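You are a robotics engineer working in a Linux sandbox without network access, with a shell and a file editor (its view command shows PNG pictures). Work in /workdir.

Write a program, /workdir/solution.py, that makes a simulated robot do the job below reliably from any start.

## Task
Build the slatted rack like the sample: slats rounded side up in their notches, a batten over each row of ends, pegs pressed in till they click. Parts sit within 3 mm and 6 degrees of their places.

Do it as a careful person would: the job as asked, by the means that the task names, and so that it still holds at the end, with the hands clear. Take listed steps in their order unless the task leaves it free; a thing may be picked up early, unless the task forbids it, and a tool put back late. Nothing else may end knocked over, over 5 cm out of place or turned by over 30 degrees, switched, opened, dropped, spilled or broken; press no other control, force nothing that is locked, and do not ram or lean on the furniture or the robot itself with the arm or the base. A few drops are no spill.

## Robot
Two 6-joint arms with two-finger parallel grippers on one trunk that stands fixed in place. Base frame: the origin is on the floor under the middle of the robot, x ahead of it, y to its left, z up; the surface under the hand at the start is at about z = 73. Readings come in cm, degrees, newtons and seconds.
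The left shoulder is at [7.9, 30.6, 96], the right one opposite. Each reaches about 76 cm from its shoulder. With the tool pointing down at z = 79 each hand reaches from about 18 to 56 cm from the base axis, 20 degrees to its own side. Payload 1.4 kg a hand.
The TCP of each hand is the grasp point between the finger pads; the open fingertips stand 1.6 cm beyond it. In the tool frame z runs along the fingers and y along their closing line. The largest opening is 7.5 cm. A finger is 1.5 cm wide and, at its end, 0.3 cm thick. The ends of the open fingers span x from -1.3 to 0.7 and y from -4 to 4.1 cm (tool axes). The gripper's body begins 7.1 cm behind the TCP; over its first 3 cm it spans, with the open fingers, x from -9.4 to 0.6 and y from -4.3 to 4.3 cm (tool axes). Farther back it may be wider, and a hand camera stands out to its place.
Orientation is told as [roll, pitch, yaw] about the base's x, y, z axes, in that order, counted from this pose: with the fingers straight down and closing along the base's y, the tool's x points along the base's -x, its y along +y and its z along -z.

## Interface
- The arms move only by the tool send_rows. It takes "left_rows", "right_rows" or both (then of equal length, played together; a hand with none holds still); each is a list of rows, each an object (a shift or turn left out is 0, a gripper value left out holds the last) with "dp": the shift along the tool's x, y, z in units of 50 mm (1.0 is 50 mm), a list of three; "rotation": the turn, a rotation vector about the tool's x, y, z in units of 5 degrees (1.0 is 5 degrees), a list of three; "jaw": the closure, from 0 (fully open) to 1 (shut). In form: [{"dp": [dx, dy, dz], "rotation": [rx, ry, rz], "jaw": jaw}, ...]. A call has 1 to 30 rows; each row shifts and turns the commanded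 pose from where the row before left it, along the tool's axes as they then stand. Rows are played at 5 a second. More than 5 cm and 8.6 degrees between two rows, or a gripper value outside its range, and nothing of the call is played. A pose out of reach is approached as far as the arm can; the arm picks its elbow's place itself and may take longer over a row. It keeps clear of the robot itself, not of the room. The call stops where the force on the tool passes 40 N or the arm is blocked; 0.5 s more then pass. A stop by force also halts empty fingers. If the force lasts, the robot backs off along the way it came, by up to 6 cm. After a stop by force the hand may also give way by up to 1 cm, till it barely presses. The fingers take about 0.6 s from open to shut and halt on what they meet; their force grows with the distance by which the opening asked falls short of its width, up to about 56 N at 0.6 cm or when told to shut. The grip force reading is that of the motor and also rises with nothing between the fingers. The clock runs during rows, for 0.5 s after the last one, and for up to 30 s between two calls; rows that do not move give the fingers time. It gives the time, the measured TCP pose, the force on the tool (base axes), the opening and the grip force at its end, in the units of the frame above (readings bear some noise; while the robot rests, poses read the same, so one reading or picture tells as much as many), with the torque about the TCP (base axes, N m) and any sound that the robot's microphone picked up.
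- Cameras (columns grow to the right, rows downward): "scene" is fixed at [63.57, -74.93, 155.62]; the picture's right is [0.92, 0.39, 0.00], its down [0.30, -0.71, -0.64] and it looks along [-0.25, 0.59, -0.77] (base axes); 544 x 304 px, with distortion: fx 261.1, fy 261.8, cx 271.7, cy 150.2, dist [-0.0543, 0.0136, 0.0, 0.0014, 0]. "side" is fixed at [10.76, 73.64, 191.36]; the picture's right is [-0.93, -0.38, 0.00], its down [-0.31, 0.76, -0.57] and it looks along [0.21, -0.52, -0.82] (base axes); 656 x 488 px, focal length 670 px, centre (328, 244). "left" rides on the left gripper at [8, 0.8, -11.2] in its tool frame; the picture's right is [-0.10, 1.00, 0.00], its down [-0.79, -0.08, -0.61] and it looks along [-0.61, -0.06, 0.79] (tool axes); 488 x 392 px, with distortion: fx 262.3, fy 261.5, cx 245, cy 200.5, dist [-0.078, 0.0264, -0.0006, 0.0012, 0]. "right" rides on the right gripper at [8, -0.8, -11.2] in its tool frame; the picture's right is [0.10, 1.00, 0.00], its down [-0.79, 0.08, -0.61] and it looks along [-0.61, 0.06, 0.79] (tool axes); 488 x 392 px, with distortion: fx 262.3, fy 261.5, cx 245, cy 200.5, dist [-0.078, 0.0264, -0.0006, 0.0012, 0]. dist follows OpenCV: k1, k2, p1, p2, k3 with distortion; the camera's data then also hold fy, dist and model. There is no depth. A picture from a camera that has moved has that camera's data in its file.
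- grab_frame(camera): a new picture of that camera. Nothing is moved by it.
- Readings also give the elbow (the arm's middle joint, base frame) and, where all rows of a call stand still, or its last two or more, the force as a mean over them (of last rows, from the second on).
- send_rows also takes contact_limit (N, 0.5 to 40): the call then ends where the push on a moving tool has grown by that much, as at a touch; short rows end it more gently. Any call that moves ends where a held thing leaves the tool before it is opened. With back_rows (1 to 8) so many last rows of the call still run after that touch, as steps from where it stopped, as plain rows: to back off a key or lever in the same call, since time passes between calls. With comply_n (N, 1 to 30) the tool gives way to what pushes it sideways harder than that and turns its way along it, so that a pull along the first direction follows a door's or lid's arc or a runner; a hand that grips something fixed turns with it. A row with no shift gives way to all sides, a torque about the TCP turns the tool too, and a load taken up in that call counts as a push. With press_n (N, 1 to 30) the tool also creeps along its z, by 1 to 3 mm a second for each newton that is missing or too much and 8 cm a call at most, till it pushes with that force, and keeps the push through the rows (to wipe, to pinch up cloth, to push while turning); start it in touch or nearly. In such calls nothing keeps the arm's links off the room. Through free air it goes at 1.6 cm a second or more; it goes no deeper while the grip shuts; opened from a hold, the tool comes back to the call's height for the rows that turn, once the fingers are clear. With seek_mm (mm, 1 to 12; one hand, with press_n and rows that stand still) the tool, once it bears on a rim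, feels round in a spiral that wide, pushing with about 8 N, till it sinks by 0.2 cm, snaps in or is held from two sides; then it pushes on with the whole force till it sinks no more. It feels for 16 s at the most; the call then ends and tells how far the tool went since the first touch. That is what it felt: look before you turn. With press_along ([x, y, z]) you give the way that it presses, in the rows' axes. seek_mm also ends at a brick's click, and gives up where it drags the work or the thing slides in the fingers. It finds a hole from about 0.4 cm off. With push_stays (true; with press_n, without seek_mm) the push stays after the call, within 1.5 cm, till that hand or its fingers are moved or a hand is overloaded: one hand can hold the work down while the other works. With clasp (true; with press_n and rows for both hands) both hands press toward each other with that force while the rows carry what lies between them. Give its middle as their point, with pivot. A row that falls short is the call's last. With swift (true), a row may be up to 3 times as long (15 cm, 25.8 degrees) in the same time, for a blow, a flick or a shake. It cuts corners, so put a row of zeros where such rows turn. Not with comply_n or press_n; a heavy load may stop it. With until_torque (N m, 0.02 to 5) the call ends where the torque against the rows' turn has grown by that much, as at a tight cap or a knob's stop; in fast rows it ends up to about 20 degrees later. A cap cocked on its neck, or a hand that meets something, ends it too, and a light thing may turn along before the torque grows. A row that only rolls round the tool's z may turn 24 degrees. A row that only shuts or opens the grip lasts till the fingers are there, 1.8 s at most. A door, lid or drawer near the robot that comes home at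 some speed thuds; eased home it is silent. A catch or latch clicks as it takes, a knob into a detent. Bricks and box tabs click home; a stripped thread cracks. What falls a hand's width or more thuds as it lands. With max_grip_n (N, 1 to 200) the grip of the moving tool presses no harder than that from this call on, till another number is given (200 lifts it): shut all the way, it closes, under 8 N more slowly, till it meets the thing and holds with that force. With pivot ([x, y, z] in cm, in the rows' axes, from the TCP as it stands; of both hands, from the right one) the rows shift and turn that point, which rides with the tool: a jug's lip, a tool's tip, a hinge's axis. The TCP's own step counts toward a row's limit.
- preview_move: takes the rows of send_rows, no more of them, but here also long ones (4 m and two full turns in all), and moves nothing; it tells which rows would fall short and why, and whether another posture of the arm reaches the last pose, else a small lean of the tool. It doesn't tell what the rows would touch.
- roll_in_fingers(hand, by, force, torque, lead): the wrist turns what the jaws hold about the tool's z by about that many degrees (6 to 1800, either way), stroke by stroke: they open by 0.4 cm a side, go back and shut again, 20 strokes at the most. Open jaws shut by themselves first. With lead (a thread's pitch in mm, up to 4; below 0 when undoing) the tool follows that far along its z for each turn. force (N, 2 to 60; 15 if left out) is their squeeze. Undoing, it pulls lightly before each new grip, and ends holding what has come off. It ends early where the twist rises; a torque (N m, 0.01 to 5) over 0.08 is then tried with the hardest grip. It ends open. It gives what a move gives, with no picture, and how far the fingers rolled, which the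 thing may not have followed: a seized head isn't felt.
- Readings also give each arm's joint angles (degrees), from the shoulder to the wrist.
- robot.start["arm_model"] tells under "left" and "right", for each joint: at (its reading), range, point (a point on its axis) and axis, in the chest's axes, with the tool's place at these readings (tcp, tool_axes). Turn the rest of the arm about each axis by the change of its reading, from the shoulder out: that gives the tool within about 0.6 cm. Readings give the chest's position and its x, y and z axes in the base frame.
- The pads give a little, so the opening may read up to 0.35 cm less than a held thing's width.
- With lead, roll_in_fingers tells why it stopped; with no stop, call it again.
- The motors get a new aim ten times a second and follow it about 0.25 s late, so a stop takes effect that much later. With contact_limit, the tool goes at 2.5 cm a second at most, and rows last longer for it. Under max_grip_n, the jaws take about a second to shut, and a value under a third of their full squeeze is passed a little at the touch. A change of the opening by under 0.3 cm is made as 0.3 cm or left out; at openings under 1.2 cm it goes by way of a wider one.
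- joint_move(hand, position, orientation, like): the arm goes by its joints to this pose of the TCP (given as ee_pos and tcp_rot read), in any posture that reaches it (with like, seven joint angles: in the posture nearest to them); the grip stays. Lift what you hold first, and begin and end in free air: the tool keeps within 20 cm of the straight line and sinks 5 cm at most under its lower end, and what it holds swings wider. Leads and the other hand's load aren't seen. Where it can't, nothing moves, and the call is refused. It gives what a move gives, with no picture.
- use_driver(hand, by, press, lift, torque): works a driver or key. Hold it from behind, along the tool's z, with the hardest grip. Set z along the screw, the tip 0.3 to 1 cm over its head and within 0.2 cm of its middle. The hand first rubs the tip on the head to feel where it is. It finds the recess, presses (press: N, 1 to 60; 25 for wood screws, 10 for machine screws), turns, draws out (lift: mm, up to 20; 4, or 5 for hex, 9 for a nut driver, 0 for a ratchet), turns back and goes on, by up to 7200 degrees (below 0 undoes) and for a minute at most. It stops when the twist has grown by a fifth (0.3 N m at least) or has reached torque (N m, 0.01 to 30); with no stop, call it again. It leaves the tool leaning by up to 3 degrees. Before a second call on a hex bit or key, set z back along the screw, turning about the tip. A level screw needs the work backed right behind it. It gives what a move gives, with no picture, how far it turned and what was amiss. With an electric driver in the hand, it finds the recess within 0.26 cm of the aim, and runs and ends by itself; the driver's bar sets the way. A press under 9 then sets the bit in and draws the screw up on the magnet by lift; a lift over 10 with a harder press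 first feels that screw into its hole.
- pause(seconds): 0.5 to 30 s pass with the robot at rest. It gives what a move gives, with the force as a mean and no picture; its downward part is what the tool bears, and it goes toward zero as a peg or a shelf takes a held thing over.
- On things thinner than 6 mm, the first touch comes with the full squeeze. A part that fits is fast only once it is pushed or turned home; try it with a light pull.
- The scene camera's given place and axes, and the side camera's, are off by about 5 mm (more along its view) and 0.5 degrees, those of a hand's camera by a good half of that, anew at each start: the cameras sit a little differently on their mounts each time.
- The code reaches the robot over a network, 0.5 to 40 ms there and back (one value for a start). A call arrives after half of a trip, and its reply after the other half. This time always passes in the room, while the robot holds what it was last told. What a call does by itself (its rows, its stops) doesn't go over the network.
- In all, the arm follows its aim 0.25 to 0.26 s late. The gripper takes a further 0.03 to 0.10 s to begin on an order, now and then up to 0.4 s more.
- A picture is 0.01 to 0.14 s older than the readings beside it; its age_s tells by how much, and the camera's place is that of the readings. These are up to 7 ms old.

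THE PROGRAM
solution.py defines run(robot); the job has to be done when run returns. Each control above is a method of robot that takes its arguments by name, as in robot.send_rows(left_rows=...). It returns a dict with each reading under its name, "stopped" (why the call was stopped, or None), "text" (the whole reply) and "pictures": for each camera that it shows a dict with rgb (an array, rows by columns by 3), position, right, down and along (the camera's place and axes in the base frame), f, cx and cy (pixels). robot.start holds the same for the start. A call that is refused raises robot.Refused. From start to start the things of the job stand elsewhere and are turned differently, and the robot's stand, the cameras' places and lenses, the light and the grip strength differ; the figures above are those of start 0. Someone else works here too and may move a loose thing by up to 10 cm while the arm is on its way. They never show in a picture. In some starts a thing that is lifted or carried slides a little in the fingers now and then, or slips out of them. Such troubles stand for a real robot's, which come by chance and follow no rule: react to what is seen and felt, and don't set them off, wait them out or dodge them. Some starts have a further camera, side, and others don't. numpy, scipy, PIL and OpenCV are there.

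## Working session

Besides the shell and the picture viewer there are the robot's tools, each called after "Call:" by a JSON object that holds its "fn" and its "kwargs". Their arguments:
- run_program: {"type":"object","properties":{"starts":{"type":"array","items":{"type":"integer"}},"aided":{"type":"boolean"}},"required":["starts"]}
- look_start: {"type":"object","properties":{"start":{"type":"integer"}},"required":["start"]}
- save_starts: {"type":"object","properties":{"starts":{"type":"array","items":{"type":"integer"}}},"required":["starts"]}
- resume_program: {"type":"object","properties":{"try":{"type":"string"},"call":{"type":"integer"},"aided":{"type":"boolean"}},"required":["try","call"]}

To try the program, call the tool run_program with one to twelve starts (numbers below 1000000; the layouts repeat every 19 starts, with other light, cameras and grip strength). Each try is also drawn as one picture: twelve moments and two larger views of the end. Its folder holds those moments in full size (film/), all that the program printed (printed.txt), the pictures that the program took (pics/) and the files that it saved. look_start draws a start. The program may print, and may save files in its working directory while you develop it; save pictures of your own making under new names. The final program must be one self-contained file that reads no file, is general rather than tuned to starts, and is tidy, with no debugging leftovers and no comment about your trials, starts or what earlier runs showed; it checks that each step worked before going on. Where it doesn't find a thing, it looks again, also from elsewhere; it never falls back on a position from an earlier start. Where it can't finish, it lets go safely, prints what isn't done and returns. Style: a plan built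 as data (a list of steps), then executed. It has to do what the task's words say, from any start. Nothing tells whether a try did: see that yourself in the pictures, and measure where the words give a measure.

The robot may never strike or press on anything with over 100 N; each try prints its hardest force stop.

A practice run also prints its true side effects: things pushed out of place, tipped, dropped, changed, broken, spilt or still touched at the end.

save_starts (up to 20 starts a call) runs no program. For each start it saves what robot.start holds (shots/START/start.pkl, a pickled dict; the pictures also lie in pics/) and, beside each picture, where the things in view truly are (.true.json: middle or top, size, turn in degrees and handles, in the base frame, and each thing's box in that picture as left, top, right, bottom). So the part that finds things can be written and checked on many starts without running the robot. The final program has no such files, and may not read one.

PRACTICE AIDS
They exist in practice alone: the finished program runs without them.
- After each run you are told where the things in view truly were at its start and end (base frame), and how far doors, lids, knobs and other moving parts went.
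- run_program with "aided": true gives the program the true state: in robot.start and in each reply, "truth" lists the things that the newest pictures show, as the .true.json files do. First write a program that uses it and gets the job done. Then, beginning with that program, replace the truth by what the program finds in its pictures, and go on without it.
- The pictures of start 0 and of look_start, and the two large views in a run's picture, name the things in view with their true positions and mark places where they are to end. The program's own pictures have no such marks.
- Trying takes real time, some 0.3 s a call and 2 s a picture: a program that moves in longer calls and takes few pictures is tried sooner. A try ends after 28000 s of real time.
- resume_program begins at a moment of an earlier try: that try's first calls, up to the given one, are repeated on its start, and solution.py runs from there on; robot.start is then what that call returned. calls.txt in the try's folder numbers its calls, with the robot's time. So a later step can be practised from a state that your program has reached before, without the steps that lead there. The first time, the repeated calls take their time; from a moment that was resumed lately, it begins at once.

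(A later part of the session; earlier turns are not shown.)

```bash
cd /workdir && python tmp/log.py 041_start35 list 28 100 spotted fetch relay setback 2>/dev/null | grep -v "peg\|batten\|green" | cut -c1-150 | head -50;  python tmp/log.py 041_start31 list 28 121 spotted fetch relay setback 2>/dev/null | grep -v "peg\|batten\|green" | cut -c1-150 | head -60
```

```text
28 spotted kind=pale slat at=[40.2, 24.2, 72.95] likelihood=0.8385798931121826 score=0.96
28 spotted kind=pale slat at=[43.8, 17.3, 72.95] likelihood=0.8178435564041138 score=1.0
28 spotted kind=pale slat at=[52.5, -30.1, 72.95] likelihood=0.7980905175209045 score=1.0
28 spotted kind=pale slat at=[49.2, -25.3, 72.95] likelihood=0.7864537835121155 score=1.0
28 spotted kind=pale slat at=[51.0, 32.0, 72.95] likelihood=0.7605087757110596 score=1.0
28 spotted kind=pale slat at=[50.7, 24.8, 72.95] likelihood=0.44385412335395813 score=0.16
28 spotted kind=pale slat at=[45.9, 41.3, 72.95] likelihood=0.4324159026145935 score=0.65
28 spotted kind=pale slat at=[32.4, -33.1, 72.95] likelihood=0.39817649126052856 score=0.06
28 spotted kind=pale slat at=[19.8, 60.5, 72.95] likelihood=0.38890960812568665 score=0.19
28 spotted kind=pale slat at=[29.1, -34.0, 72.95] likelihood=0.3873485028743744 score=0.04
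28 spotted kind=pale slat at=[70.5, 68.0, 72.95] likelihood=0.3870699405670166 score=0.14
28 spotted kind=pale slat at=[57.87, -7.43, 75.95] likelihood=0.30017852783203125 score=0.09
28 fetch side=right cost=1.46 least=1.46 along=-4 yaw=0 lean=22 at=[45.86, -44.92, 72.52] lane=0
35 fetch side=right cost=0.0 least=0.0 along=-4 yaw=0 lean=22 at=[52.44, -30.13, 72.81] lane=0
43 fetch side=right cost=0.0 least=0.0 along=-4 yaw=0 lean=22 at=[49.19, -25.18, 72.84] lane=0
50 fetch side=left cost=0.0 least=0.0 along=-4 yaw=0 lean=22 at=[44.01, 17.29, 72.88] lane=0
57 fetch side=right cost=0.0 least=0.0 along=-4 yaw=0 lean=22 at=[48.73, -39.3, 72.73] lane=0
64 fetch side=left cost=0.0 least=0.0 along=-4 yaw=0 lean=22 at=[40.2, 24.07, 72.71] lane=0
71 fetch side=left cost=0.0 least=0.0 along=-4 yaw=0 lean=22 at=[50.9, 32.21, 72.97] lane=0
78 relay side=left cost=0.0 direct=20.0 yaw=0 lean=22 skew=0 at=[46.72, 42.3, 72.61] to=[40.0, 18.0, 72.95] heading=0.0
80 setback why=Setback: the pale slat is not where it was
90 spotted kind=pale slat at=[45.6, 41.0, 72.95] likelihood=0.4647797644138336 score=0.51
90 spotted kind=pale slat at=[32.4, -32.2, 72.95] likelihood=0.42472442984580994 score=0.06
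90 spotted kind=pale slat at=[47.19, -14.08, 75.95] likelihood=0.399233877658844 score=0.61
90 spotted kind=pale slat at=[45.09, -1.18, 75.98] likelihood=0.3781367242336273 score=0.14
100 spotted kind=pale slat at=[45.3, 41.0, 72.95] likelihood=0.42970865964889526 score=0.28
100 spotted kind=pale slat at=[32.4, -33.7, 72.95] likelihood=0.4058898389339447 score=0.05
100 spotted kind=pale slat at=[44.9, -14.05, 75.95] likelihood=0.36806565523147583 score=0.38
100 spotted kind=pale slat at=[57.5, -10.15, 75.96] likelihood=0.3633054494857788 score=0.21
100 setback why=Setback: no part can be brought to its place
28 spotted kind=pale slat at=[57.9, 35.0, 72.97] likelihood=0.769196629524231 score=0.81
28 spotted kind=pale slat at=[42.6, 35.0, 72.97] likelihood=0.7468559741973877 score=0.56
28 spotted kind=pale slat at=[60.0, 21.5, 72.97] likelihood=0.7118086218833923 score=1.0
28 spotted kind=pale slat at=[57.6, -28.3, 72.97] likelihood=0.7038279175758362 score=0.69
28 spotted kind=pale slat at=[57.9, -19.6, 72.97] likelihood=0.6941462755203247 score=0.63
28 spotted kind=pale slat at=[72.3, 44.0, 72.97] likelihood=0.509363055229187 score=0.53
28 spotted kind=pale slat at=[37.5, -31.0, 72.97] likelihood=0.46553006768226624 score=0.06
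28 spotted kind=pale slat at=[29.1, 60.5, 72.97] likelihood=0.4148789942264557 score=0.09
28 spotted kind=pale slat at=[68.1, 33.5, 72.97] likelihood=0.3481881618499756 score=0.1
28 spotted kind=pale slat at=[49.5, 22.7, 72.97] likelihood=0.3212864398956299 score=0.03
28 spotted kind=pale slat at=[46.2, -28.6, 72.97] likelihood=0.3192956745624542 score=0.17
28 fetch side=right cost=3.46 least=1.46 along=-4 yaw=0 lean=22 at=[61.6, -33.94, 73.24] lane=0
35 fetch side=right cost=0.0 least=0.0 along=-4 yaw=0 lean=22 at=[57.67, -28.22, 73.07] lane=0
42 fetch side=right cost=0.71 least=0.0 along=-4 yaw=0 lean=22 at=[58.69, -19.72, 72.43] lane=0
49 fetch side=left cost=1.3 least=0.0 along=-5 yaw=0 lean=22 at=[59.99, 21.47, 72.69] lane=0
56 fetch side=left cost=2.0 least=0.0 along=-4 yaw=0 lean=22 at=[61.07, 28.73, 73.19] lane=0
64 fetch side=left cost=0.0 least=0.0 along=-4 yaw=0 lean=22 at=[58.31, 34.79, 72.74] lane=0
71 fetch side=left cost=0.0 least=0.0 along=-4 yaw=0 lean=22 at=[42.74, 34.97, 72.96] lane=0
78 relay side=left cost=28.06 direct=None yaw=0 lean=42 skew=25 at=[72.26, 44.45, 72.61] to=[52.0, 22.0, 72.97] heading=0.0
79 setback why=Setback: the pale slat is not where it was
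89 spotted kind=pale slat at=[37.8, -31.3, 72.97] likelihood=0.481196790933609 score=0.06
89 spotted kind=pale slat at=[72.3, 44.0, 72.97] likelihood=0.4622761309146881 score=0.6
89 spotted kind=pale slat at=[28.8, 55.7, 72.97] likelihood=0.4346507489681244 score=0.1
89 spotted kind=pale slat at=[52.89, -6.64, 76.0] likelihood=0.3164716362953186 score=0.01
99 spotted kind=pale slat at=[72.3, 44.0, 72.97] likelihood=0.5258659720420837 score=0.61
99 spotted kind=pale slat at=[37.8, -31.0, 72.97] likelihood=0.4719683825969696 score=0.06
99 spotted kind=pale slat at=[66.99, -4.42, 74.82] likelihood=0.30986616015434265 score=0.22
99 spotted kind=pale slat at=[65.19, 1.88, 75.98] likelihood=0.3485351800918579 score=0.68
99 spotted kind=pale slat at=[53.79, -6.22, 75.98] likelihood=0.3289647400379181 score=0.38
99 relay side=left cost=28.47 direct=59.76 yaw=0 lean=50 skew=0 at=[71.94, 44.76, 72.81] to=[52.0, 22.0, 72.97] heading=0.0
101 setback why=Setback: the pale slat is not where it was
111 spotted kind=pale slat at=[72.0, 44.0, 72.97] likelihood=0.46302101016044617 score=0.53
111 spotted kind=pale slat at=[37.8, -31.3, 72.97] likelihood=0.44819894433021545 score=0.06
111 spotted kind=pale slat at=[28.5, 55.4, 72.97] likelihood=0.4233521521091461 score=0.1
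111 spotted kind=pale slat at=[52.79, -6.68, 76.04] likelihood=0.3259314298629761 score=0.01
111 spotted kind=pale slat at=[65.09, 1.12, 76.04] likelihood=0.3200621008872986 score=0.48
121 spotted kind=pale slat at=[72.0, 44.3, 72.97] likelihood=0.5255721807479858 score=0.52
121 spotted kind=pale slat at=[37.8, -31.0, 72.97] likelihood=0.462778776884079 score=0.07
121 spotted kind=pale slat at=[67.05, -4.03, 74.6] likelihood=0.309821754693985 score=0.48
121 spotted kind=pale slat at=[65.25, 1.97, 75.99] likelihood=0.3460023105144501 score=0.47
121 spotted kind=pale slat at=[52.65, -9.43, 76.0] likelihood=0.3227149248123169 score=0.01
121 setback why=Setback: no part can be brought to its place
```

```bash
cd /workdir && wc -l src/*.py && cat src/e_bench.py
```

```text
    75 src/a_base.py
   145 src/b_shapes.py
   323 src/c_vision.py
   291 src/d_arm.py
   462 src/e_bench.py
   904 src/f_steps.py
   128 src/g_plan.py
    62 src/x_dev.py
  2390 total
# ---------------------------------------------------------------- the bench

class Place:
    """Where a part belongs, in the frame's axes."""

    def __init__(self, name, kind, where, rests_on=()):
        self.name, self.kind, self.pose, self.rests_on = name, kind, where, rests_on


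SLAT_PLACES = [Place(f"slat {i + 1} from the right", kind, shift(0, y, NOTCH_FLOOR))
               for i, (kind, y) in enumerate(zip(PATTERN, NOTCH_Y))]
ROWS, SIDES = {"far": HOLE_X, "near": -HOLE_X}, {"right": -HOLE_Y, "left": HOLE_Y}
BATTEN_PLACES = [Place(f"{row} batten", "batten", shift(x, 0, FRAME_TOP) @ turn("z", 90), SLAT_PLACES)
                 for row, x in ROWS.items()]
PEG_PLACES = [Place(f"{row} {side} peg", "peg",
                    shift(x, y, FRAME_TOP + BATTEN_TOP + PEG_HEAD) @ turn("y", 90), [batten])
              for batten, (row, x) in zip(BATTEN_PLACES, ROWS.items()) for side, y in SIDES.items()]
PLACES = SLAT_PLACES + BATTEN_PLACES + PEG_PLACES
RACK = Place("rack", "frame", np.eye(4))

TABLE_GUESS, WORK_AREA, CHART_CELL, CLUTTER_HEIGHT = 73.0, ((12, 85), (-70, 70)), 0.5, 4.0
FRAME_BARS = [((x, -17.6, 0), (x + 2.8, 17.6, FRAME_TOP)) for x in (-10, 7.2)]
FRAME_BARS += [((-10, y, 0), (10, y + 2.55, FRAME_TOP)) for y in (-17.6, 15.05)]
SAMPLE = [((x, -21, 0), (35, 21, top)) for x, top in ((11.5, 7), (15, 13), (19, 25))]


def skin(low, high, gap=1.6):
    """Points all over the faces of a box."""
    points = box(*(np.linspace(a, b, int((b - a) / gap) + 2) for a, b in zip(low, high)))
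    return points[(np.isclose(points, low) | np.isclose(points, high)).any(1)]


HAND_BODY = np.vstack([skin((-9.4, -4.4, -13), (0.6, 4.4, -7)), skin((-9, -3.5, -27), (0, 3.5, -13), 4),
                       skin((7, -2.2, -13.1), (9.8, 2.2, -10.3)), skin((1, -1, -13), (6, 1, -11))])
ONE_FINGER = Shape(finger_solids(0, FINGER)[:len(FINGER) - 1], (1, 1, 1), gap=0.6)


def finger_points(opening):
    points = np.vstack([ONE_FINGER.points, ONE_FINGER.corners]) + (0, opening / 2, 0)
    return np.vstack([points, points * (1, -1, 1)])


def cells(points):
    """The indices of these points in the charts of the work area."""
    low, high = np.transpose(WORK_AREA)
    return tuple(((points[:, :2].clip(low, high - 1) - low) / CHART_CELL).round().astype(int).T)


class Room:
    """The obstacles on the bench as they stand now, but for those that are meant to be touched.

    A lane of some length may be kept free for drawing the rack nearer.
    """

    def __init__(self, bench, without=(), lane=0):
        boxes = [(bench.frame.pose, *bounds) for bounds in FRAME_BARS if bench.frame not in without]
        boxes += [(bench.site, *bounds) for bounds in SAMPLE]
        boxes += [(bench.frame.pose, (-11 - lane, -18.6, 0), (0, 18.6, 5))] * (lane > 0)
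        boxes += [(thing.pose, thing.shape.corners.min(0), thing.shape.corners.max(0))
                  for thing in bench.things(without) if thing.kind != "frame"]
        poses, lows, highs = map(np.array, zip(*boxes))
        self.inverses = np.array([inverse(where) for where in poses])
        self.middles, self.halves = (highs + lows)[:, None] / 2, (highs - lows)[:, None] / 2
        self.table, self.clutter = bench.table, bench.clutter

    def solid_gap(self, points):
        """How far the nearest of these points is from a known thing."""
        local = points @ self.inverses[:, :3, :3].transpose(0, 2, 1) + self.inverses[:, None, :3, 3]
        return outside(abs(local - self.middles) - self.halves)

    def thing_gap(self, thing):
        return self.solid_gap(apply(thing.pose, thing.shape.points[::4]))

    def clutter_gap(self, points):
        """How far the nearest of these points is from what may be some other thing."""
        over = points[:, 2] - self.table - CLUTTER_HEIGHT
        return np.maximum(self.clutter[cells(points)], over).min()

    def gap(self, tool, opening, load=None):
        """The clearance of a hand with what it holds."""
        points = [HAND_BODY, finger_points(opening)]
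        if load:
            points.append(apply(load.pose, load.shape.points[::4]))
        points = apply(tool, np.vstack(points))
        return min(self.solid_gap(points), self.clutter_gap(points), points[:, 2].min() - self.table)


class Bench:
    """All that is known of the work: the frame, the parts built into it and the loose ones."""

    def __init__(self, robot):
        self.arms = [Arm(robot, "right"), Arm(robot, "left")]
        self.frame, self.built, self.loose, self.clicked = None, {}, [], set()
        self.table, self.site, self.outline = TABLE_GUESS, None, None
        self.clutter = np.full(floor_grid(WORK_AREA, CHART_CELL, 0).shape[:2], np.inf)
        self.mirages, self.tries, self.laid_out = [], collections.Counter(), set()

    def things(self, without=()):
        built = [Thing(place.kind, self.frame.pose @ where)
                 for place, where in self.built.items() if place not in without]
        return [thing for thing in (self.frame, *built, *self.loose) if thing and thing not in without]

    def level_frame(self):
        """Forgets the tilt that the frame seemed to have from the last hand pose."""
        self.frame.pose = self.lying("frame", *self.frame.centre[:2], heading(self.frame.pose)).pose

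    def lying(self, kind, x, y, yaw):
        """A thing of this kind as it would lie on the table."""
        rest = shift(z=0.96) @ turn("y", 6) if kind == "peg" else np.eye(4)
        return Thing(kind, shift(x, y, self.table) @ turn("z", yaw) @ rest)

    def resting(self, kind, x, y, yaw, without=()):
        """A thing of this kind as it would lie on, or lean against, the known things."""
        (low, high), eye = SHAPES[kind].bounds[0], np.array([x, y, self.table + 1000])
        under = box(np.linspace(low[0], high[0], 40) * 0.97, (low[1] / 2, high[1] / 2), [-1000])
        tops = 1000 * (1 - paint(self.things(without), eye, apply(turn("z", yaw), under))[0])
        slopes = np.linspace(-0.3, 0.3, 61) * (kind != "peg")
        lifts = (tops.clip(0) - slopes[:, None] * under[:, 0]).max(1)
        best = (lifts + 0.5 * abs(slopes)).argmin()
        tilt = turn("y", -np.degrees(np.arctan(slopes[best])))
        where = shift(z=lifts[best]) @ self.lying(kind, x, y, yaw).pose @ tilt
        return Thing(kind, where, astray=lifts[best] > 0.3 or self.is_in_frame(where[:3, 3]))

    def overstep(self, points):
        """How far the outermost of these points is beyond where the parts lay at first."""
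        return (points[:, :2] @ self.outline[:, :2].T + self.outline[:, 2]).max()

    def is_in_frame(self, point):
        return (abs(apply(inverse(self.frame.pose), point)[:2]) < FRAME_HALF).all()


# ---------------------------------------------------------------- getting about

MARGIN = 1.5


def route(room, arm, start, end, opening, detours=5):
    """Joint angles that lead from start to end, with detours over whatever is in the way."""
    def gap(q):
        return min(room.gap(arm.errors.tool(q), opening, arm.load), arm.base_gap(q, opening))

    path = np.linspace(start, end, 3 + int(abs(end - start).max() / 0.04))
    gaps = np.array([gap(q) for q in path])
    if gaps.min() > min(MARGIN, gaps[0], gaps[-1]) - 0.3:
        return [end]
    tool = arm.errors.tool(path[gaps.argmin()])
    inward = np.r_[arm.chain.points[0, :2] - tool[:2, 3], 0]
    lengths = (2, 4, 6, 9, 12, 16, 20) if detours else ()
    for length, share in itertools.product(lengths, (0, 0.5, 1, -1)):
        via = arm.joints_for(shift(*length * (share * inward / norm(inward) + (0, 0, 1))) @ tool)
        if via is not None and gap(via) > MARGIN + 1:
            return (route(room, arm, start, via, opening, detours - 1)
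                    + route(room, arm, via, end, opening, detours - 1))
    raise Setback(f"no free way for the {arm.side} arm")


def go(bench, arm, target, opening=None):
    """Takes an arm to a pose in free air. High up, it renews the command, which drifts in time."""
    goal = arm.joints_for(target)
    if goal is None:
        raise Setback(f"the {arm.side} arm does not reach")
    way = route(Room(bench), arm, arm.q, goal, max(arm.opening, opening or 0))
    arm.reach(way, EASY if arm.load else BRISK, opening)
    if target[2, 3] > bench.table + 14:
        arm.go_by_joints(arm.chain.forward(arm.aim))


def travel(bench, arm, target, opening=None):
    """Takes an arm to a pose in free air, after parking the other one."""
    for other in bench.arms:
        if other is not arm and norm(other.tool[:3, 3] - other.parking[:3, 3]) > 8:
            go(bench, other, other.parking)
    go(bench, arm, target, opening)


# ---------------------------------------------------------------- taking stock

LOOKOUTS = [[((27, 42, 95), 10, 3), ((42, 46, 97), 10, 12), ((54, 33, 96), 0, 28),
             ((40, 14, 97), -10, 12), ((27, 13, 95), -10, 3)],
            [((25, 52, 96), 35, 8), ((52, 50, 96), -10, 28), ((40, 30, 100), 0, 15),
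             ((36, 2, 98), -30, 15), ((24, 22, 94), -25, 0)]]
GAUGING = [((-12, 8, 13), 0, 15), ((-10, 14, 10), -25, 45), ((-8, 16, 13), -70, 15),
           ((-9, 20, 16), -35, 8)]
FIT_FLOOR = np.r_[[0.03] * 3, np.radians([0.12] * 3)]
SURE = 0.72


def sided(arm, position, yaw, lean):
    """A pose that is given for the left hand, mirrored for the right one."""
    return hand_pose(np.multiply(position, (1, arm.sign, 1)), yaw * arm.sign, lean)


def look_around(bench, lookouts):
    sights = []
    for arm in bench.arms:
        for lookout in lookouts:
            arm.reach([arm.joints_for(sided(arm, *lookout))], BRISK, opening=0)
            sights.append(arm.look())
        arm.reach([arm.joints_for(arm.parking)], BRISK)
    return sights


def weigh(sight, seen, floor):
    """A sighting for the calibration: the thing's pose in camera axes and the weights of it."""
    spread = np.linalg.inv(seen.certainty + 1e-6 * np.eye(6)) + np.diag(floor ** 2)
    return sight, seen.kind, inverse(sight.pose) @ seen.pose, np.linalg.cholesky(np.linalg.inv(spread)).T


def calibrate(bench, sightings):
    """Finds the errors of the arms, and the frame's pose, with which all sightings agree."""
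    start = shift(*bench.frame.centre[:2], TABLE_GUESS) @ turn("z", heading(bench.frame.pose))

    def unpack(x):
        values = Errors.USUAL + x[4:].reshape(2, -1) * Errors.DOUBT
        return dict(zip(bench.arms, values)), start @ twist([*x[:3], 0, 0, x[3]])

    def misfit(x):
        values, frame = unpack(x)
        parts = [x[2:3], x[4:]]
        for sight, kind, seen, weights in sightings:
            errors, own = sight.arm.errors, values[sight.arm]
            thing = inverse(errors.tool(sight.q, sight.drive, own)) @ frame if kind == "frame" else np.eye(4)
            parts.append(weights @ untwist(inverse(errors.mount(own) @ seen) @ thing))
        return np.concatenate(parts)

    guess = [(arm.errors.values - Errors.USUAL) / Errors.DOUBT for arm in bench.arms]
    best = least_squares(misfit, np.r_[np.zeros(4), np.ravel(guess)], loss="soft_l1", f_scale=2.5, max_nfev=15)
    values, bench.frame.pose = unpack(best.x)
    bench.table = bench.frame.centre[2]
    for arm in bench.arms:
        arm.errors.values = values[arm]


def held_things(sight):
    load = sight.arm.load
    return [Thing(load.kind, sight.tool @ load.pose)] if load else []


def fit_frame(bench, sight, guess, doubt, reach, riding=()):
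    """Fits the frame from a guess of its pose, together with the parts at the riding places."""
    parts = {place: Thing(place.kind, guess @ where) for place, where in bench.built.items()}
    riders = [parts.pop(place) for place in riding if place in parts]
    others = [*parts.values(), *bench.loose, *held_things(sight)]
    return fit([sight], Thing("frame", guess), others, doubt, reach, riders)


def seek_frame(bench, sight, doubt):
    """The frame as one sight shows it: where it was, or else wherever its colour is."""
    def guesses():
        if bench.frame:
            yield bench.frame.pose
        for lift in (0, -3, 3) if doubt > 0.5 else [0]:
            for x, y, yaw, _ in spot([sight], [likeness(sight, "frame")], "frame", [],
                                     bench.table + 2.5 + lift, ((30, 75), (-30, 30)), 1):
                yield shift(z=lift) @ bench.lying("frame", x, y, yaw).pose

    fits = (fit_frame(bench, sight, guess, doubt * np.repeat([1, 3], 3), 14 * doubt + 4)
            for guess in guesses())
    return best_of(fits, 0.6) or Thing("frame", np.eye(4))


def find_frame(bench, sights, doubt, least):
    """Looks for the frame in each sight by itself; gives the sights with what they show."""
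    found = [(sight, seek_frame(bench, sight, doubt)) for sight in sights]
    found = [(sight, seen) for sight, seen in found if seen.score > least]
    if not found:
        raise Setback("the frame is not to be seen")
    bench.frame = Thing("frame", best_of(seen for _, seen in found).pose)
    return found


def anchored(bench, sights):
    """Finds the frame anew; gives the sights that show it, placed so that they agree on it."""
    found = find_frame(bench, sights, 0.4, 0.25)
    bench.level_frame()
    found = [(sight, seen) for sight, seen in found if norm(seen.centre - bench.frame.centre) < 1]
    for sight, seen in found:
        sight.pose = bench.frame.pose @ inverse(seen.pose) @ sight.pose
    return [sight for sight, _ in found]


def gauge_arms(bench, sights):
    """Calibrates both arms from these sights and from close looks at the frame and the fingers."""
    sightings = [weigh(sight, seen, FIT_FLOOR) for sight, seen in find_frame(bench, sights, 1, 0.5)]
    calibrate(bench, sightings)
    for arm, near_frame in itertools.product(bench.arms, GAUGING):
        bench.site = bench.frame.pose
        target = shift(*bench.frame.centre) @ sided(arm, *near_frame)
        q = arm.joints_for(target)
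        if q is None or arm.slack(q) < 6 or Room(bench).gap(target, FULL_OPENING) < 3:
            continue
        travel(bench, arm, target, FULL_OPENING)
        sight = arm.look()
        frame = seek_frame(bench, sight, 1)
        sight.hidden = sight.cover([])
        tips = fit([sight], Thing("fingertips", sight.tool), [], np.repeat([0.3, 0.4], 3), 14)
        sightings += [weigh(sight, seen, FIT_FLOOR * looseness)
                      for seen, looseness in ((frame, 1), (tips, 2)) if seen.score > 0.5]
        calibrate(bench, sightings)
    for arm in bench.arms:
        if sum(sight.arm is arm and kind == "frame" for sight, kind, *_ in sightings) < 3:
            raise Setback(f"the {arm.side} camera sees too little of the frame")


def best_sights(sights, thing):
    """The two sights that should show a thing best."""
    def merit(sight):
        corners = apply(inverse(sight.pose) @ thing.pose, thing.shape.corners)
        return sight.shows(corners).mean() ** 3 / norm(corners.mean(0))

    return sorted(sights, key=merit)[-2:]


def best_fit(sights, thing, others, doubt, reach):
    """A thing as it is fitted in the better of its two best sights, if it has its hue there."""
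    fits = []
    for sight in best_sights(sights, thing):
        fits.append(fit([sight], thing, others, doubt, reach))
        fits[-1].score *= min(1, 2 * presence(sight, fits[-1], others))
    return best_of(fits)


def lying_doubt(thing, slip):
    """How far a loose thing may be from where it is thought to be."""
    height, roll, tilt = (0.5, 5, 2) if thing.astray else (0.3, 0.7, 0.7)
    return slip, slip, height, roll, 6 if thing.kind == "peg" else tilt, 10 * slip


def likely_poses(bench, place):
    """The poses in which a part that was built in may be found, the likeliest first."""
    poses = [bench.built[place]]
    if place.kind == "peg":
        return poses + [shift(z=height) @ place.pose for height in (0, 0.6, 1.2, 1.7)]
    if place.kind == "batten":
        poses.append(place.pose)
        for angle, sign, end in itertools.product(np.arange(3.5, 22, 3.5), (1, -1), SIDES.values()):
            poses.append(place.pose @ shift(end) @ turn("z", sign * angle) @ shift(-end))
    return poses


def see_built(bench, sights, place, doubt, reach, least=0.3):
    """Notes how a part lies at its place; tells whether it was seen there."""
    others = bench.things([place]) + held_things(sights[0])
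    guesses = (Thing(place.kind, bench.frame.pose @ where) for where in likely_poses(bench, place))
    seen = best_of((best_fit(sights, guess, others, doubt, reach) for guess in guesses), 0.65)
    note("built", name=place.name, score=seen.score)
    if seen.score > least:
        bench.built[place] = inverse(bench.frame.pose) @ seen.pose
    return seen.score > least


CHECKS = {"batten": ((0.4, 0.4, 0.03, 0.1, 0.1, 1.5), 10), "peg": ((0.2, 0.1, 0.1, 1, 1, 1), 7)}
SLAT_CHECK = (0.05, 0.07, 0.1, 1, 0.3, 0.2), 4


def check_built_parts(bench, sights):
    """Strikes off the built-in parts that are free and gone, and notes pegs that stand in holes."""
    for place in [place for place in SLAT_PLACES + BATTEN_PLACES if place in bench.built]:
        held = any(place in other.rests_on for other in bench.built)
        if not see_built(bench, sights, place, *CHECKS.get(place.kind, SLAT_CHECK)) and not held:
            del bench.built[place]
    for place in PEG_PLACES:
        if place.rests_on[0] in bench.built and place not in bench.clicked:
            least = 0.55 if place in bench.built else 0.68
            bench.built.setdefault(place, place.pose)
            if not see_built(bench, sights, place, *CHECKS["peg"], least):
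                del bench.built[place]


def chart_colour(bench, sights):
    """Where the work area shows something coloured that is not a known part."""
    grid = floor_grid(WORK_AREA, CHART_CELL, bench.table + 1.5)
    tints = [norm(hues(sight.image) - TABLE_HUE, axis=2) - 0.45 for sight in sights]
    charts = np.array([chart(*pair, grid, bench.things()) for pair in zip(sights, tints)])
    return ((charts > 0).sum(0) > 2 * (charts < 0).sum(0)).astype(np.uint8)


def chart_clutter(bench, sights):
    """Maps how far each spot of the table is outside of the things that are no parts."""
    coloured = cv2.morphologyEx(chart_colour(bench, sights), cv2.MORPH_OPEN, np.ones((4, 4)))
    inside, outside = (cv2.distanceTransform(m, cv2.DIST_L2, 3) for m in (coloured, 1 - coloured))
    bench.clutter = (outside - inside) * CHART_CELL


def loose_guesses(bench, sights, kind, most):
    """Where things of a kind seem to lie: on the table and, once work has begun, on the frame."""
    known, maps = bench.things(), [likeness(sight, kind) for sight in sights]
    for *where, likelihood in spot(sights, maps, kind, known, bench.table + 0.8, WORK_AREA, most):
        yield bench.lying(kind, *where), likelihood
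    if bench.outline is not None:
        maps = [novelty(sight, kind, known) for sight in sights]
        region = bench.frame.centre[:2, None] + ((-30, 25), (-38, 38))
        for height in bench.table + np.array([2.2, 3.7, 5]):
            for *where, likelihood in spot(sights, maps, kind, [], height, region, most):
                guess = bench.resting(kind, *where)
                if guess.astray and abs(guess.centre[2] + 0.6 - height) < 1.1:
                    yield guess, likelihood


def list_loose_parts(bench, sights):
    """Lists as many things of each kind as are still wanted, scored by how sure they are."""
    crowded = cv2.blur(chart_colour(bench, sights).astype(np.float32), (15, 15))
    for kind in ("batten", "green slat", "pale slat", "peg"):
        wanted, found = sum(p.kind == kind and p not in bench.built for p in PLACES), []
        for guess, likelihood in loose_guesses(bench, sights, kind, 2 * wanted + 1) if wanted else ():
            behind, aside, _ = apply(inverse(bench.site), guess.centre)
            if crowded[cells(guess.centre[None])] > 0.8 or (behind > 11.5 and abs(aside) < 21):
                continue
            guesses = [guess]
            if kind == "peg" and not guess.astray:
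                guesses.append(bench.lying("standing peg", *guess.centre[:2], 0))
            seen = best_of((best_fit(sights, thing, bench.things(), lying_doubt(thing, 1), 7)
                            for thing in guesses), 0.7)
            note("spotted", kind=seen.kind, at=guess.centre, likelihood=likelihood, score=seen.score)
            misled = sum(is_same(old, seen, 2) for old in bench.mirages)
            score = likelihood * (0.5 + seen.score) * 0.75 ** misled
            found.append(Thing(seen.kind, seen.pose, score, guess.astray or seen.kind != kind))
        for thing in sorted(found, key=lambda thing: -thing.score):
            if wanted and thing.score > 0.4 and not any(is_same(thing, t, 1.2) for t in bench.loose):
                bench.loose.append(thing)
                wanted -= 1


def is_same(one, other, tolerance):
    apart = apply(inverse(one.pose), other.centre) / (1 if one.kind == "peg" else 3, 1, 1)
    return one.kind == other.kind and norm(apart) < tolerance


def mark_strays(bench):
    """Marks the loose parts that overlap others; a batten squarely on the slats counts as laid."""
    for thing in sorted(bench.loose, key=lambda thing: -thing.centre[0]):
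        resting = bench.resting(thing.kind, *thing.centre[:2], heading(thing.pose), [thing])
        if resting.astray and not thing.astray:
            thing.pose, thing.astray = resting.pose, True
        holes = apply(inverse(bench.frame.pose) @ thing.pose, BATTEN_HOLES)
        free = [place for place in BATTEN_PLACES if place not in bench.built]
        if thing.kind == "batten" and all(place in bench.built for place in SLAT_PLACES):
            if (abs(abs(holes) - (0, HOLE_Y, FRAME_TOP)) < (10.5, 2, 0.6)).all():
                bench.loose.remove(thing)
                move_holes(bench, free[0], holes[holes[:, 1].argsort()])


def take_stock(bench):
    """Looks the table over, from other places too if need be, till all parts are surely found."""
    sights = []
    for lookouts in LOOKOUTS:
        sights += look_around(bench, lookouts)
        bench.loose = []
        if bench.outline is None:
            gauge_arms(bench, sights)
        for sight in sights:
            sight.place()
        check_built_parts(bench, anchored(bench, sights))
        list_loose_parts(bench, sights)
        mark_strays(bench)
        chart_clutter(bench, sights)
        sure = [thing for thing in bench.loose if thing.score > SURE]
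        if bench.outline is None:
            corners = np.vstack([apply(t.pose, t.shape.corners) for t in (bench.frame, *sure)])
            bench.outline = ConvexHull(corners[:, :2]).equations
        if len(sure) + len(bench.built) == len(PLACES):
            return
```

```bash
cd /workdir && cat src/c_vision.py
```

```text
# ---------------------------------------------------------------- seeing

GAMMA, LUMA, DRAWING_ERROR = 2.2, np.float32([0.3, 0.59, 0.11]), 0.07
OPPONENT = np.array([[0.33, 0.45, 0.22], [1.3, -1.3, 0], [0.65, 0.65, -1.3]])
TABLE_HUE = OPPONENT[1:] @ TABLE_COLOUR
PALE_TINT = np.float32([1.14, 1, 0.62])


def camera_pose(picture):
    axes = np.c_[picture["right"], picture["down"], picture["along"]]
    return pose(squared_up(axes), picture["position"])


def hues(colours):
    return np.log(colours) @ OPPONENT[1:].T


def balanced(rgb):
    """A picture without its colour cast, and with the hue that glare bleaches out of pale wood."""
    sparse = rgb[::4, ::4]
    grey = (norm(hues(sparse) - TABLE_HUE, axis=2) < 0.35) & (abs(sparse[..., 1] - 155) < 85)
    cast = np.median(hues(sparse[grey]), axis=0) - TABLE_HUE if grey.any() else np.zeros(2)
    neutral = rgb / np.exp(np.linalg.solve(OPPONENT, np.r_[0, cast])).astype(np.float32)
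    bleached = ((rgb[..., :2].min(2, keepdims=True) - 222) / 20).clip(0, 1)
    return neutral + bleached * (neutral[..., 1:2] * PALE_TINT - neutral)


class View:
    """A picture with its lens and the pose that it was taken from."""

    def __init__(self, picture, where):
        self.pose = where
        rgb = picture["rgb"].astype(np.float32) + 4
        layers = np.dstack([balanced(rgb), (rgb @ LUMA) ** GAMMA])
        self.layers = cv2.GaussianBlur(layers, (0, 0), 0.6)
        self.image = self.layers[..., :3]
        self.focal = np.array([picture["f"], picture.get("fy", picture["f"])])
        self.middle = np.array([picture["cx"], picture["cy"]])
        self.lens = np.array(picture.get("dist", np.zeros(5)), float)
        self.hidden = self.cover([])

    def cover(self, solids):
        """A mask of the picture's rim and of what these solids (in camera axes) cover."""
        mask = np.ones(self.image.shape[:2], np.uint8)
        mask[1:-1, 1:-1] = 0
        for corners in solids:
            if corners[:, 2].max() > 3:
                cv2.fillConvexPoly(mask, cv2.convexHull(self.pixels(corners).astype(np.int32)), 1)
        return cv2.dilate(mask, np.ones((5, 5), np.uint8))

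    def pixels(self, points):
        x, y = (points[:, :2] / np.maximum(points[:, 2:], 0.5)).T
        k1, k2, p1, p2, k3 = self.lens
        r2 = x * x + y * y
        gain = 1 + np.polyval([k3, k2, k1, 0], np.minimum(r2, 3))
        return self.middle + self.focal * np.c_[x * gain + 2 * p1 * x * y + p2 * (r2 + 2 * x * x),
                                                y * gain + 2 * p2 * x * y + p1 * (r2 + 2 * y * y)]

    def rays(self, pixels):
        """World directions through these pixels, one unit deep along the camera's axis."""
        flat = cv2.undistortPoints(((pixels - self.middle) / self.focal)[:, None], np.eye(3),
                                   self.lens)[:, 0]
        return np.c_[flat, np.ones(len(flat))] @ self.pose[:3, :3].T + 1e-9

    def shows(self, points):
        """Which of these points (in camera axes) are in the clear part of the picture."""
        column, row = np.clip(self.pixels(points), 0, np.array(self.hidden.shape[::-1]) - 1).T
        ahead = (points[:, 2] > 3) & (norm(points[:, :2], axis=1) < 1.5 * points[:, 2])
        return ahead & (self.hidden[row.astype(int), column.astype(int)] == 0)

    def sample(self, pixels):
        return cv2.remap(self.layers, pixels.astype(np.float32), None, cv2.INTER_LINEAR,
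                         borderMode=cv2.BORDER_REPLICATE)


def paint(things, origin, rays):
    """The depth and the (logarithmic) colour expected along each ray."""
    depth, colour = np.full(len(rays), np.inf), np.tile(TABLE_COLOUR, (len(rays), 1))
    for thing in things:
        rotation = thing.pose[:3, :3]
        reach, normal, hollow = thing.shape.cast((origin - thing.centre) @ rotation, rays @ rotation)
        shade = np.log(0.55 + 0.6 * (normal @ rotation[2]).clip(0, 0.75))
        own = np.where(hollow[:, None], HOLE_COLOUR, thing.shape.colour + shade[:, None])
        colour[reach < depth] = own[reach < depth]
        depth = np.minimum(depth, reach)
    return depth, colour


def image_edges(view, thing, index):
    """Where these edge points of a thing fall in a view, and the direction across each edge."""
    seen_from = inverse(view.pose) @ thing.pose
    points = thing.shape.points[index]
    pixels = view.pixels(apply(seen_from, points))
    along = view.pixels(apply(seen_from, points + 0.02 * thing.shape.tangents[index])) - pixels
    length = norm(along, axis=1) + 1e-9
    return pixels, np.c_[-along[:, 1], along[:, 0]] / length[:, None], length / 0.02


def expected_edges(view, thing, scene):
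    """The edge points of a thing that should show in a view, with the colour step at each
    and the side (-1, 1, or 0 for both) on which the thing's own hue lies."""
    points = apply(inverse(view.pose) @ thing.pose, thing.shape.points)
    index = np.flatnonzero(view.shows(points))
    if not len(index):
        return index, None, None
    pixels, across, scale = image_edges(view, thing, index)
    probes = pixels + np.array([-2.0, -0.05, 0.05, 2.0])[:, None, None] * across
    depth, colour = paint(scene, view.pose[:3, 3], view.rays(probes.reshape(-1, 2)))
    depth, colour = depth.reshape(4, -1), colour.reshape(4, -1, 3)
    step = (colour[3] - colour[0]) @ OPPONENT.T
    tints = norm(np.diff(colour, axis=0) @ OPPONENT[1:].T, axis=2)
    light = np.exp(GAMMA * colour @ LUMA)
    jumps = abs(np.diff(light, axis=0)) / light.max(0)
    new_hue = norm(step[:, 1:], axis=1) > 0.12
    curved = thing.kind.endswith(("slat", "peg"))
    rounded = new_hue & (tints[1] > 0.1) & curved
    alone = rounded | (jumps[0] + jumps[2] < np.maximum(jumps[1], 0.3))
    alone &= tints[0] + tints[2] < tints[1] + 0.35
    plain = (new_hue & (tints[1] > 0.1)) | ((jumps[1] > 0.45) & (new_hue | (abs(step[:, 0]) > 0.2)))
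    plain &= new_hue | (not curved)
    in_front = points[index, 2] - depth[1:3].min(0) < np.where(rounded, 1.5, 0.25)
    keep = plain & alone & in_front & (scale > 2)
    own = norm((colour - thing.shape.colour) @ OPPONENT[1:].T, axis=2) < 0.01
    step *= np.where(new_hue[:, None], (0.3, 1, 1), (1, 0, 0))
    return index[keep], step[keep], (new_hue * (1.0 * own[3] - own[0]))[keep]


def summit(curves, weights):
    """The place (in samples, with its fraction) and height of each curve's best local peak."""
    before, here, after = curves[:, :-2], curves[:, 1:-1], curves[:, 2:]
    heights = here * (here >= before) * (here >= after)
    rows, best = np.arange(len(curves)), (heights * weights[..., 1:-1]).argmax(1)
    fraction = (before - after) / np.minimum(before - 2 * here + after, -1e-9) / 2
    return best + 1 + fraction[rows, best].clip(-1, 1), (heights * (weights[..., 1:-1] > 0))[rows, best]


def find_edges(view, thing, pixels, across, steps, sides, reach):
    """How far across each expected edge the picture has such a step; nan where it has none.

    Colour picks the edge; brightness, which is sharper, places it wherever it changes too.
    """
    offsets = np.arange(-reach - 2, reach + 2.01, 0.5)
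    line = pixels[:, None] + offsets[:, None] * across[:, None]
    along = np.c_[across[:, 1], -across[:, 0]][:, None]
    profile = sum(view.sample(line + k * along) for k in (-1, 0, 1)) / 3
    slope, offsets = profile[:, 2:] - profile[:, :-2], offsets[1:-1]
    level = cv2.blur(profile[:, 1:-1], (9, 1), borderType=cv2.BORDER_REPLICATE)
    sought = steps / norm(steps, axis=1, keepdims=True) @ OPPONENT
    match = (slope[..., :3] / level[..., :3] * sought[:, None]).sum(2)
    weights = np.exp(-0.6 * (offsets / reach) ** 2)
    if thing.kind == "fingertips":
        match = abs(match)
    else:
        strange = norm(hues(profile[..., :3]) - OPPONENT[1:] @ thing.shape.colour, axis=2)
        match = np.maximum(match, 0.6 * (strange[:, :-2] - strange[:, 2:]) * sides[:, None])
        inner = np.where(sides[:, None] > 0, np.roll(strange, -4, 1), np.roll(strange, 4, 1))[:, 1:-1]
        weights = weights * (0.3 + np.exp(-(inner / 0.3) ** 2))
    place, height = summit(match, weights)
    polarity = np.where(steps[:, 1:].any(1)[:, None], np.sign(slope[..., 3]), np.sign(steps[:, :1]))
    contrast = slope[..., 3] * polarity / level[np.arange(len(place)), place.astype(int), 3:]
    apart = abs(np.arange(len(offsets)) - place[:, None])
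    sharp_place, sharpness = summit(contrast, np.maximum(1 - (apart / 4.5) ** 2, 0.1 * (apart < 10)))
    sharp = sharpness > np.where(abs(sharp_place - place) < 4.5, 0.1, 1)
    found = offsets[0] + np.where(sharp, sharp_place, place) / 2
    return np.where(height > 0.02, found, np.nan)


def measure_edges(lead, expected, reach):
    """How far the expected edges are off, and how they move when the leading part does."""
    slopes, offsets = [], []
    for view, part, index, steps, sides in expected:
        pixels, across, _ = image_edges(view, part, index)
        distance = apply(inverse(view.pose) @ part.pose, part.shape.points[index])[:, 2]
        blur = np.maximum(1, DRAWING_ERROR * view.focal[0] / distance)
        offsets.append(find_edges(view, part, pixels, across, steps, sides, reach) / blur)
        points = apply(inverse(lead.pose) @ part.pose, part.shape.points[index])
        moved = [view.pixels(apply(inverse(view.pose) @ lead.pose @ twist(1e-4 * e), points))
                 for e in np.eye(6)]
        slopes.append((((np.array(moved) - pixels) * across).sum(2) / blur).T / 1e-4)
    return np.vstack(slopes), np.concatenate(offsets)


def fit(views, thing, others, doubt, reach, riders=()):
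    """Moves a thing, with riders on it, till its edges lie on those found within reach pixels.

    doubt tells how far it may be off along (cm) and about (degrees) its own axes. The score is
    the share of the expected edges that is found, in the direction where that share is least.
    """
    guess, prior = thing.pose, np.diag((np.array(doubt) * np.repeat([1, np.pi / 180], 3)) ** -2.0)
    parts = [Thing(part.kind, part.pose) for part in (thing, *riders)]
    thing, seats = parts[0], [inverse(guess) @ rider.pose for rider in riders]
    for turn_number, reach in enumerate([r for r in (20, 14, 10, 7, 4) if r <= reach] + [3, 2]):
        if turn_number % 3 == 0 or reach == 2:
            expected = [(view, part, *expected_edges(view, part, [*parts, *others]))
                        for view in views for part in parts]
            expected = [entry for entry in expected if len(entry[2])]
        if sum(len(entry[2]) for entry in expected) < 12:
            return Thing(thing.kind, guess)
        slopes, offsets = measure_edges(thing, expected, reach)
        found, offsets = np.isfinite(offsets), np.nan_to_num(offsets)
        so_far, step = untwist(inverse(guess) @ thing.pose), np.zeros(6)
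        for width in np.geomspace(0.5 * reach, max(0.5, 0.12 * reach), 5):
            weighted = slopes.T * (found / (1 + ((offsets - slopes @ step) / width) ** 2))
            step = np.linalg.solve(weighted @ slopes + prior, weighted @ offsets - prior @ so_far)
        thing.pose = thing.pose @ twist(step)
        for rider, seat in zip(parts[1:], seats):
            rider.pose = thing.pose @ seat
    agreeing = slopes[found & (abs(offsets - slopes @ step) < 0.9)]
    thing.certainty = agreeing.T @ agreeing
    shares = np.linalg.solve(slopes.T @ slopes + prior, thing.certainty + prior)
    thing.score = min(np.linalg.eigvals(shares).real.min(), len(agreeing) / len(slopes))
    return thing


def presence(view, thing, others):
    """The share of a thing that has its own hue in a view rather than that of what lies behind."""
    middle = np.mean(thing.shape.solids[0], axis=0)
    points = apply(inverse(view.pose) @ thing.pose, middle + 0.6 * (thing.shape.points - middle))
    pixels = view.pixels(np.vstack([points[view.shows(points)], points[:1]]))
    own, behind = (paint(scene, view.pose[:3, 3], view.rays(pixels))[1] @ OPPONENT[1:].T
                   for scene in ([thing, *others], others))
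    seen = hues(view.sample(pixels[:, None])[:, 0, :3])
    votes = norm(seen - own, axis=1) < norm(seen - behind, axis=1)
    votes = votes[norm(own - behind, axis=1) > 0.25]
    return (votes.sum() + 2) / (len(votes) + 4)


def ring_marks(view, slat):
    """How dark the rings of a slat's nodes are along its right edge, its middle and its left edge."""
    half, top = slat.shape.corners.max(0)[1:]
    points = box(np.arange(-6, 6, 0.04), (-0.75 * half, 0, 0.75 * half), [top - 0.1])
    points[:, 2] -= 0.3 * (points[:, 1] / half) ** 2
    points, stretch = apply(inverse(view.pose) @ slat.pose, points), np.ones((15, 1))
    light = np.log(view.sample(view.pixels(points).reshape(-1, 3, 2))[..., 1])
    clear = cv2.erode(view.shows(points).reshape(-1, 3).astype(np.uint8), stretch)
    return (cv2.morphologyEx(light, cv2.MORPH_BLACKHAT, stretch) * clear).max(0)


def best_of(things, enough=np.inf):
    """The first thing with a score that is enough, or else the one with the highest."""
    best = None
    for thing in things:
        if best is None or thing.score > best.score:
            best = thing
        if best.score > enough:
            break
    return best


def likeness(view, kind):
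    """For each pixel: from 1 for the colour of this kind of part to -1 for another."""
    hue, wanted = hues(view.image) - TABLE_HUE, OPPONENT[1:] @ SHAPES[kind].colour - TABLE_HUE
    amount = hue @ wanted / (wanted @ wanted)
    aside = abs(hue @ (wanted[1], -wanted[0])) / (wanted @ wanted) / np.maximum(amount, 0.7)
    like = ((amount - 0.35) / 0.25).clip(0, 1) * ((0.6 - aside) / 0.2).clip(0, 1)
    if kind in ("pale slat", "peg"):
        red = view.image[..., 0]
        glint = red / cv2.morphologyEx(red, cv2.MORPH_OPEN, np.ones((19, 19))) * (red > 200)
        like = np.maximum(like, ((glint - 1.15) / 0.15).clip(0, 1) * (hue[..., 0] > -0.15))
    return 2 * like - 1


def novelty(view, kind, scene):
    """The likeness to a kind of part, as far as the things of a scene do not account for it."""
    rows, columns = view.hidden.shape
    pixels = box(np.arange(1, columns, 3), np.arange(1, rows, 3), [0])[:, :2]
    depth, colour = paint(scene, view.pose[:3, 3], view.rays(pixels))
    layers = np.c_[colour @ OPPONENT[1:].T, np.isfinite(depth)].reshape(-1, (rows + 1) // 3, 3)
    layers = cv2.resize(layers.transpose(1, 0, 2), (columns, rows), interpolation=cv2.INTER_NEAREST)
    expected, seen, own = layers[..., :2], hues(view.image), OPPONENT[1:] @ SHAPES[kind].colour
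    nearer = ((norm(seen - expected, axis=2) - norm(seen - own, axis=2)) / 0.08).clip(-1, 1)
    like = likeness(view, kind)
    telling = norm(expected - own, axis=2) > 0.15
    return np.where(layers[..., 2], np.minimum(like, nearer) * telling, like)


def floor_grid(region, cell, height):
    xs, ys = (np.arange(low, high, cell) for low, high in region)
    return np.stack(np.meshgrid(xs, ys, [height], indexing="ij"), -1)[:, :, 0]


def chart(view, values, grid, others):
    """Per-pixel values laid out on a grid of points; 0 where these are hidden or out of view."""
    seen_from = inverse(view.pose)
    taken = [apply(seen_from @ thing.pose, solid) for thing in others for solid in thing.shape.solids]
    values = (values * (view.hidden + view.cover(taken) == 0)).astype(np.float32)
    points = apply(seen_from, grid.reshape(-1, 3))
    pixels = view.pixels(points).astype(np.float32).reshape(*grid.shape[:2], 2)
    return cv2.remap(values, pixels, None, cv2.INTER_LINEAR) * view.shows(points).reshape(grid.shape[:2])


def stencil(kind, yaw, cell):
    """A kind's outline from above, as weights that are positive in it and negative around it."""
    half = int((norm(SHAPES[kind].corners[:, :2], axis=1).max() + 1.2) / cell)
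    inside = np.zeros((2 * half + 1, 2 * half + 1), np.uint8)
    for solid in SHAPES[kind].solids:
        outline = (apply(turn("z", yaw), solid)[:, 1::-1] / cell + half) * 16
        cv2.fillConvexPoly(inside, cv2.convexHull(outline.astype(np.int32)), 1, shift=4)
    distance = cv2.distanceTransform(1 - inside, cv2.DIST_L2, 3) * cell
    around = (distance > 0.2) & (distance < 1.1)
    return ((inside / inside.sum() - around / around.sum()) / 2).astype(np.float32)


def spot(views, maps, kind, others, height, region, most):
    """Likely places (x, y, yaw, likelihood) of a kind of part, from its likeness in each view."""
    cell, yaws = {"frame": (0.5, range(-45, 46, 3)), "batten": (0.4, range(-90, 90, 2)),
                  "peg": (0.2, range(0, 360, 15))}.get(kind, (0.3, range(-90, 90, 3)))
    grid = floor_grid(region, cell, height)
    votes = np.array([chart(view, values, grid, others) for view, values in zip(views, maps)])
    weights = [(30 / norm(grid - view.pose[:3, 3], axis=2)) ** 6 for view in views] * (votes != 0)
    votes = ((votes * weights).sum(0) / (weights.sum(0) + 1e-9)).astype(np.float32)
    scores = np.array([cv2.filter2D(votes, -1, stencil(kind, yaw, cell), borderType=0)
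                       for yaw in yaws])
    best, places = scores.max(0), []
    while len(places) < most and best.max() > 0.3:
        i, j = np.unravel_index(best.argmax(), best.shape)
        x, y, yaw = *grid[i, j, :2], yaws[scores[:, i, j].argmax()]
        places.append((x, y, yaw, best[i, j]))
        local = apply(inverse(shift(x, y) @ turn("z", yaw)), grid)
        best[(abs(local) < abs(SHAPES[kind].corners).max(0) + (1.0, 0.6, np.inf)).all(2)] = 0
    return places
```

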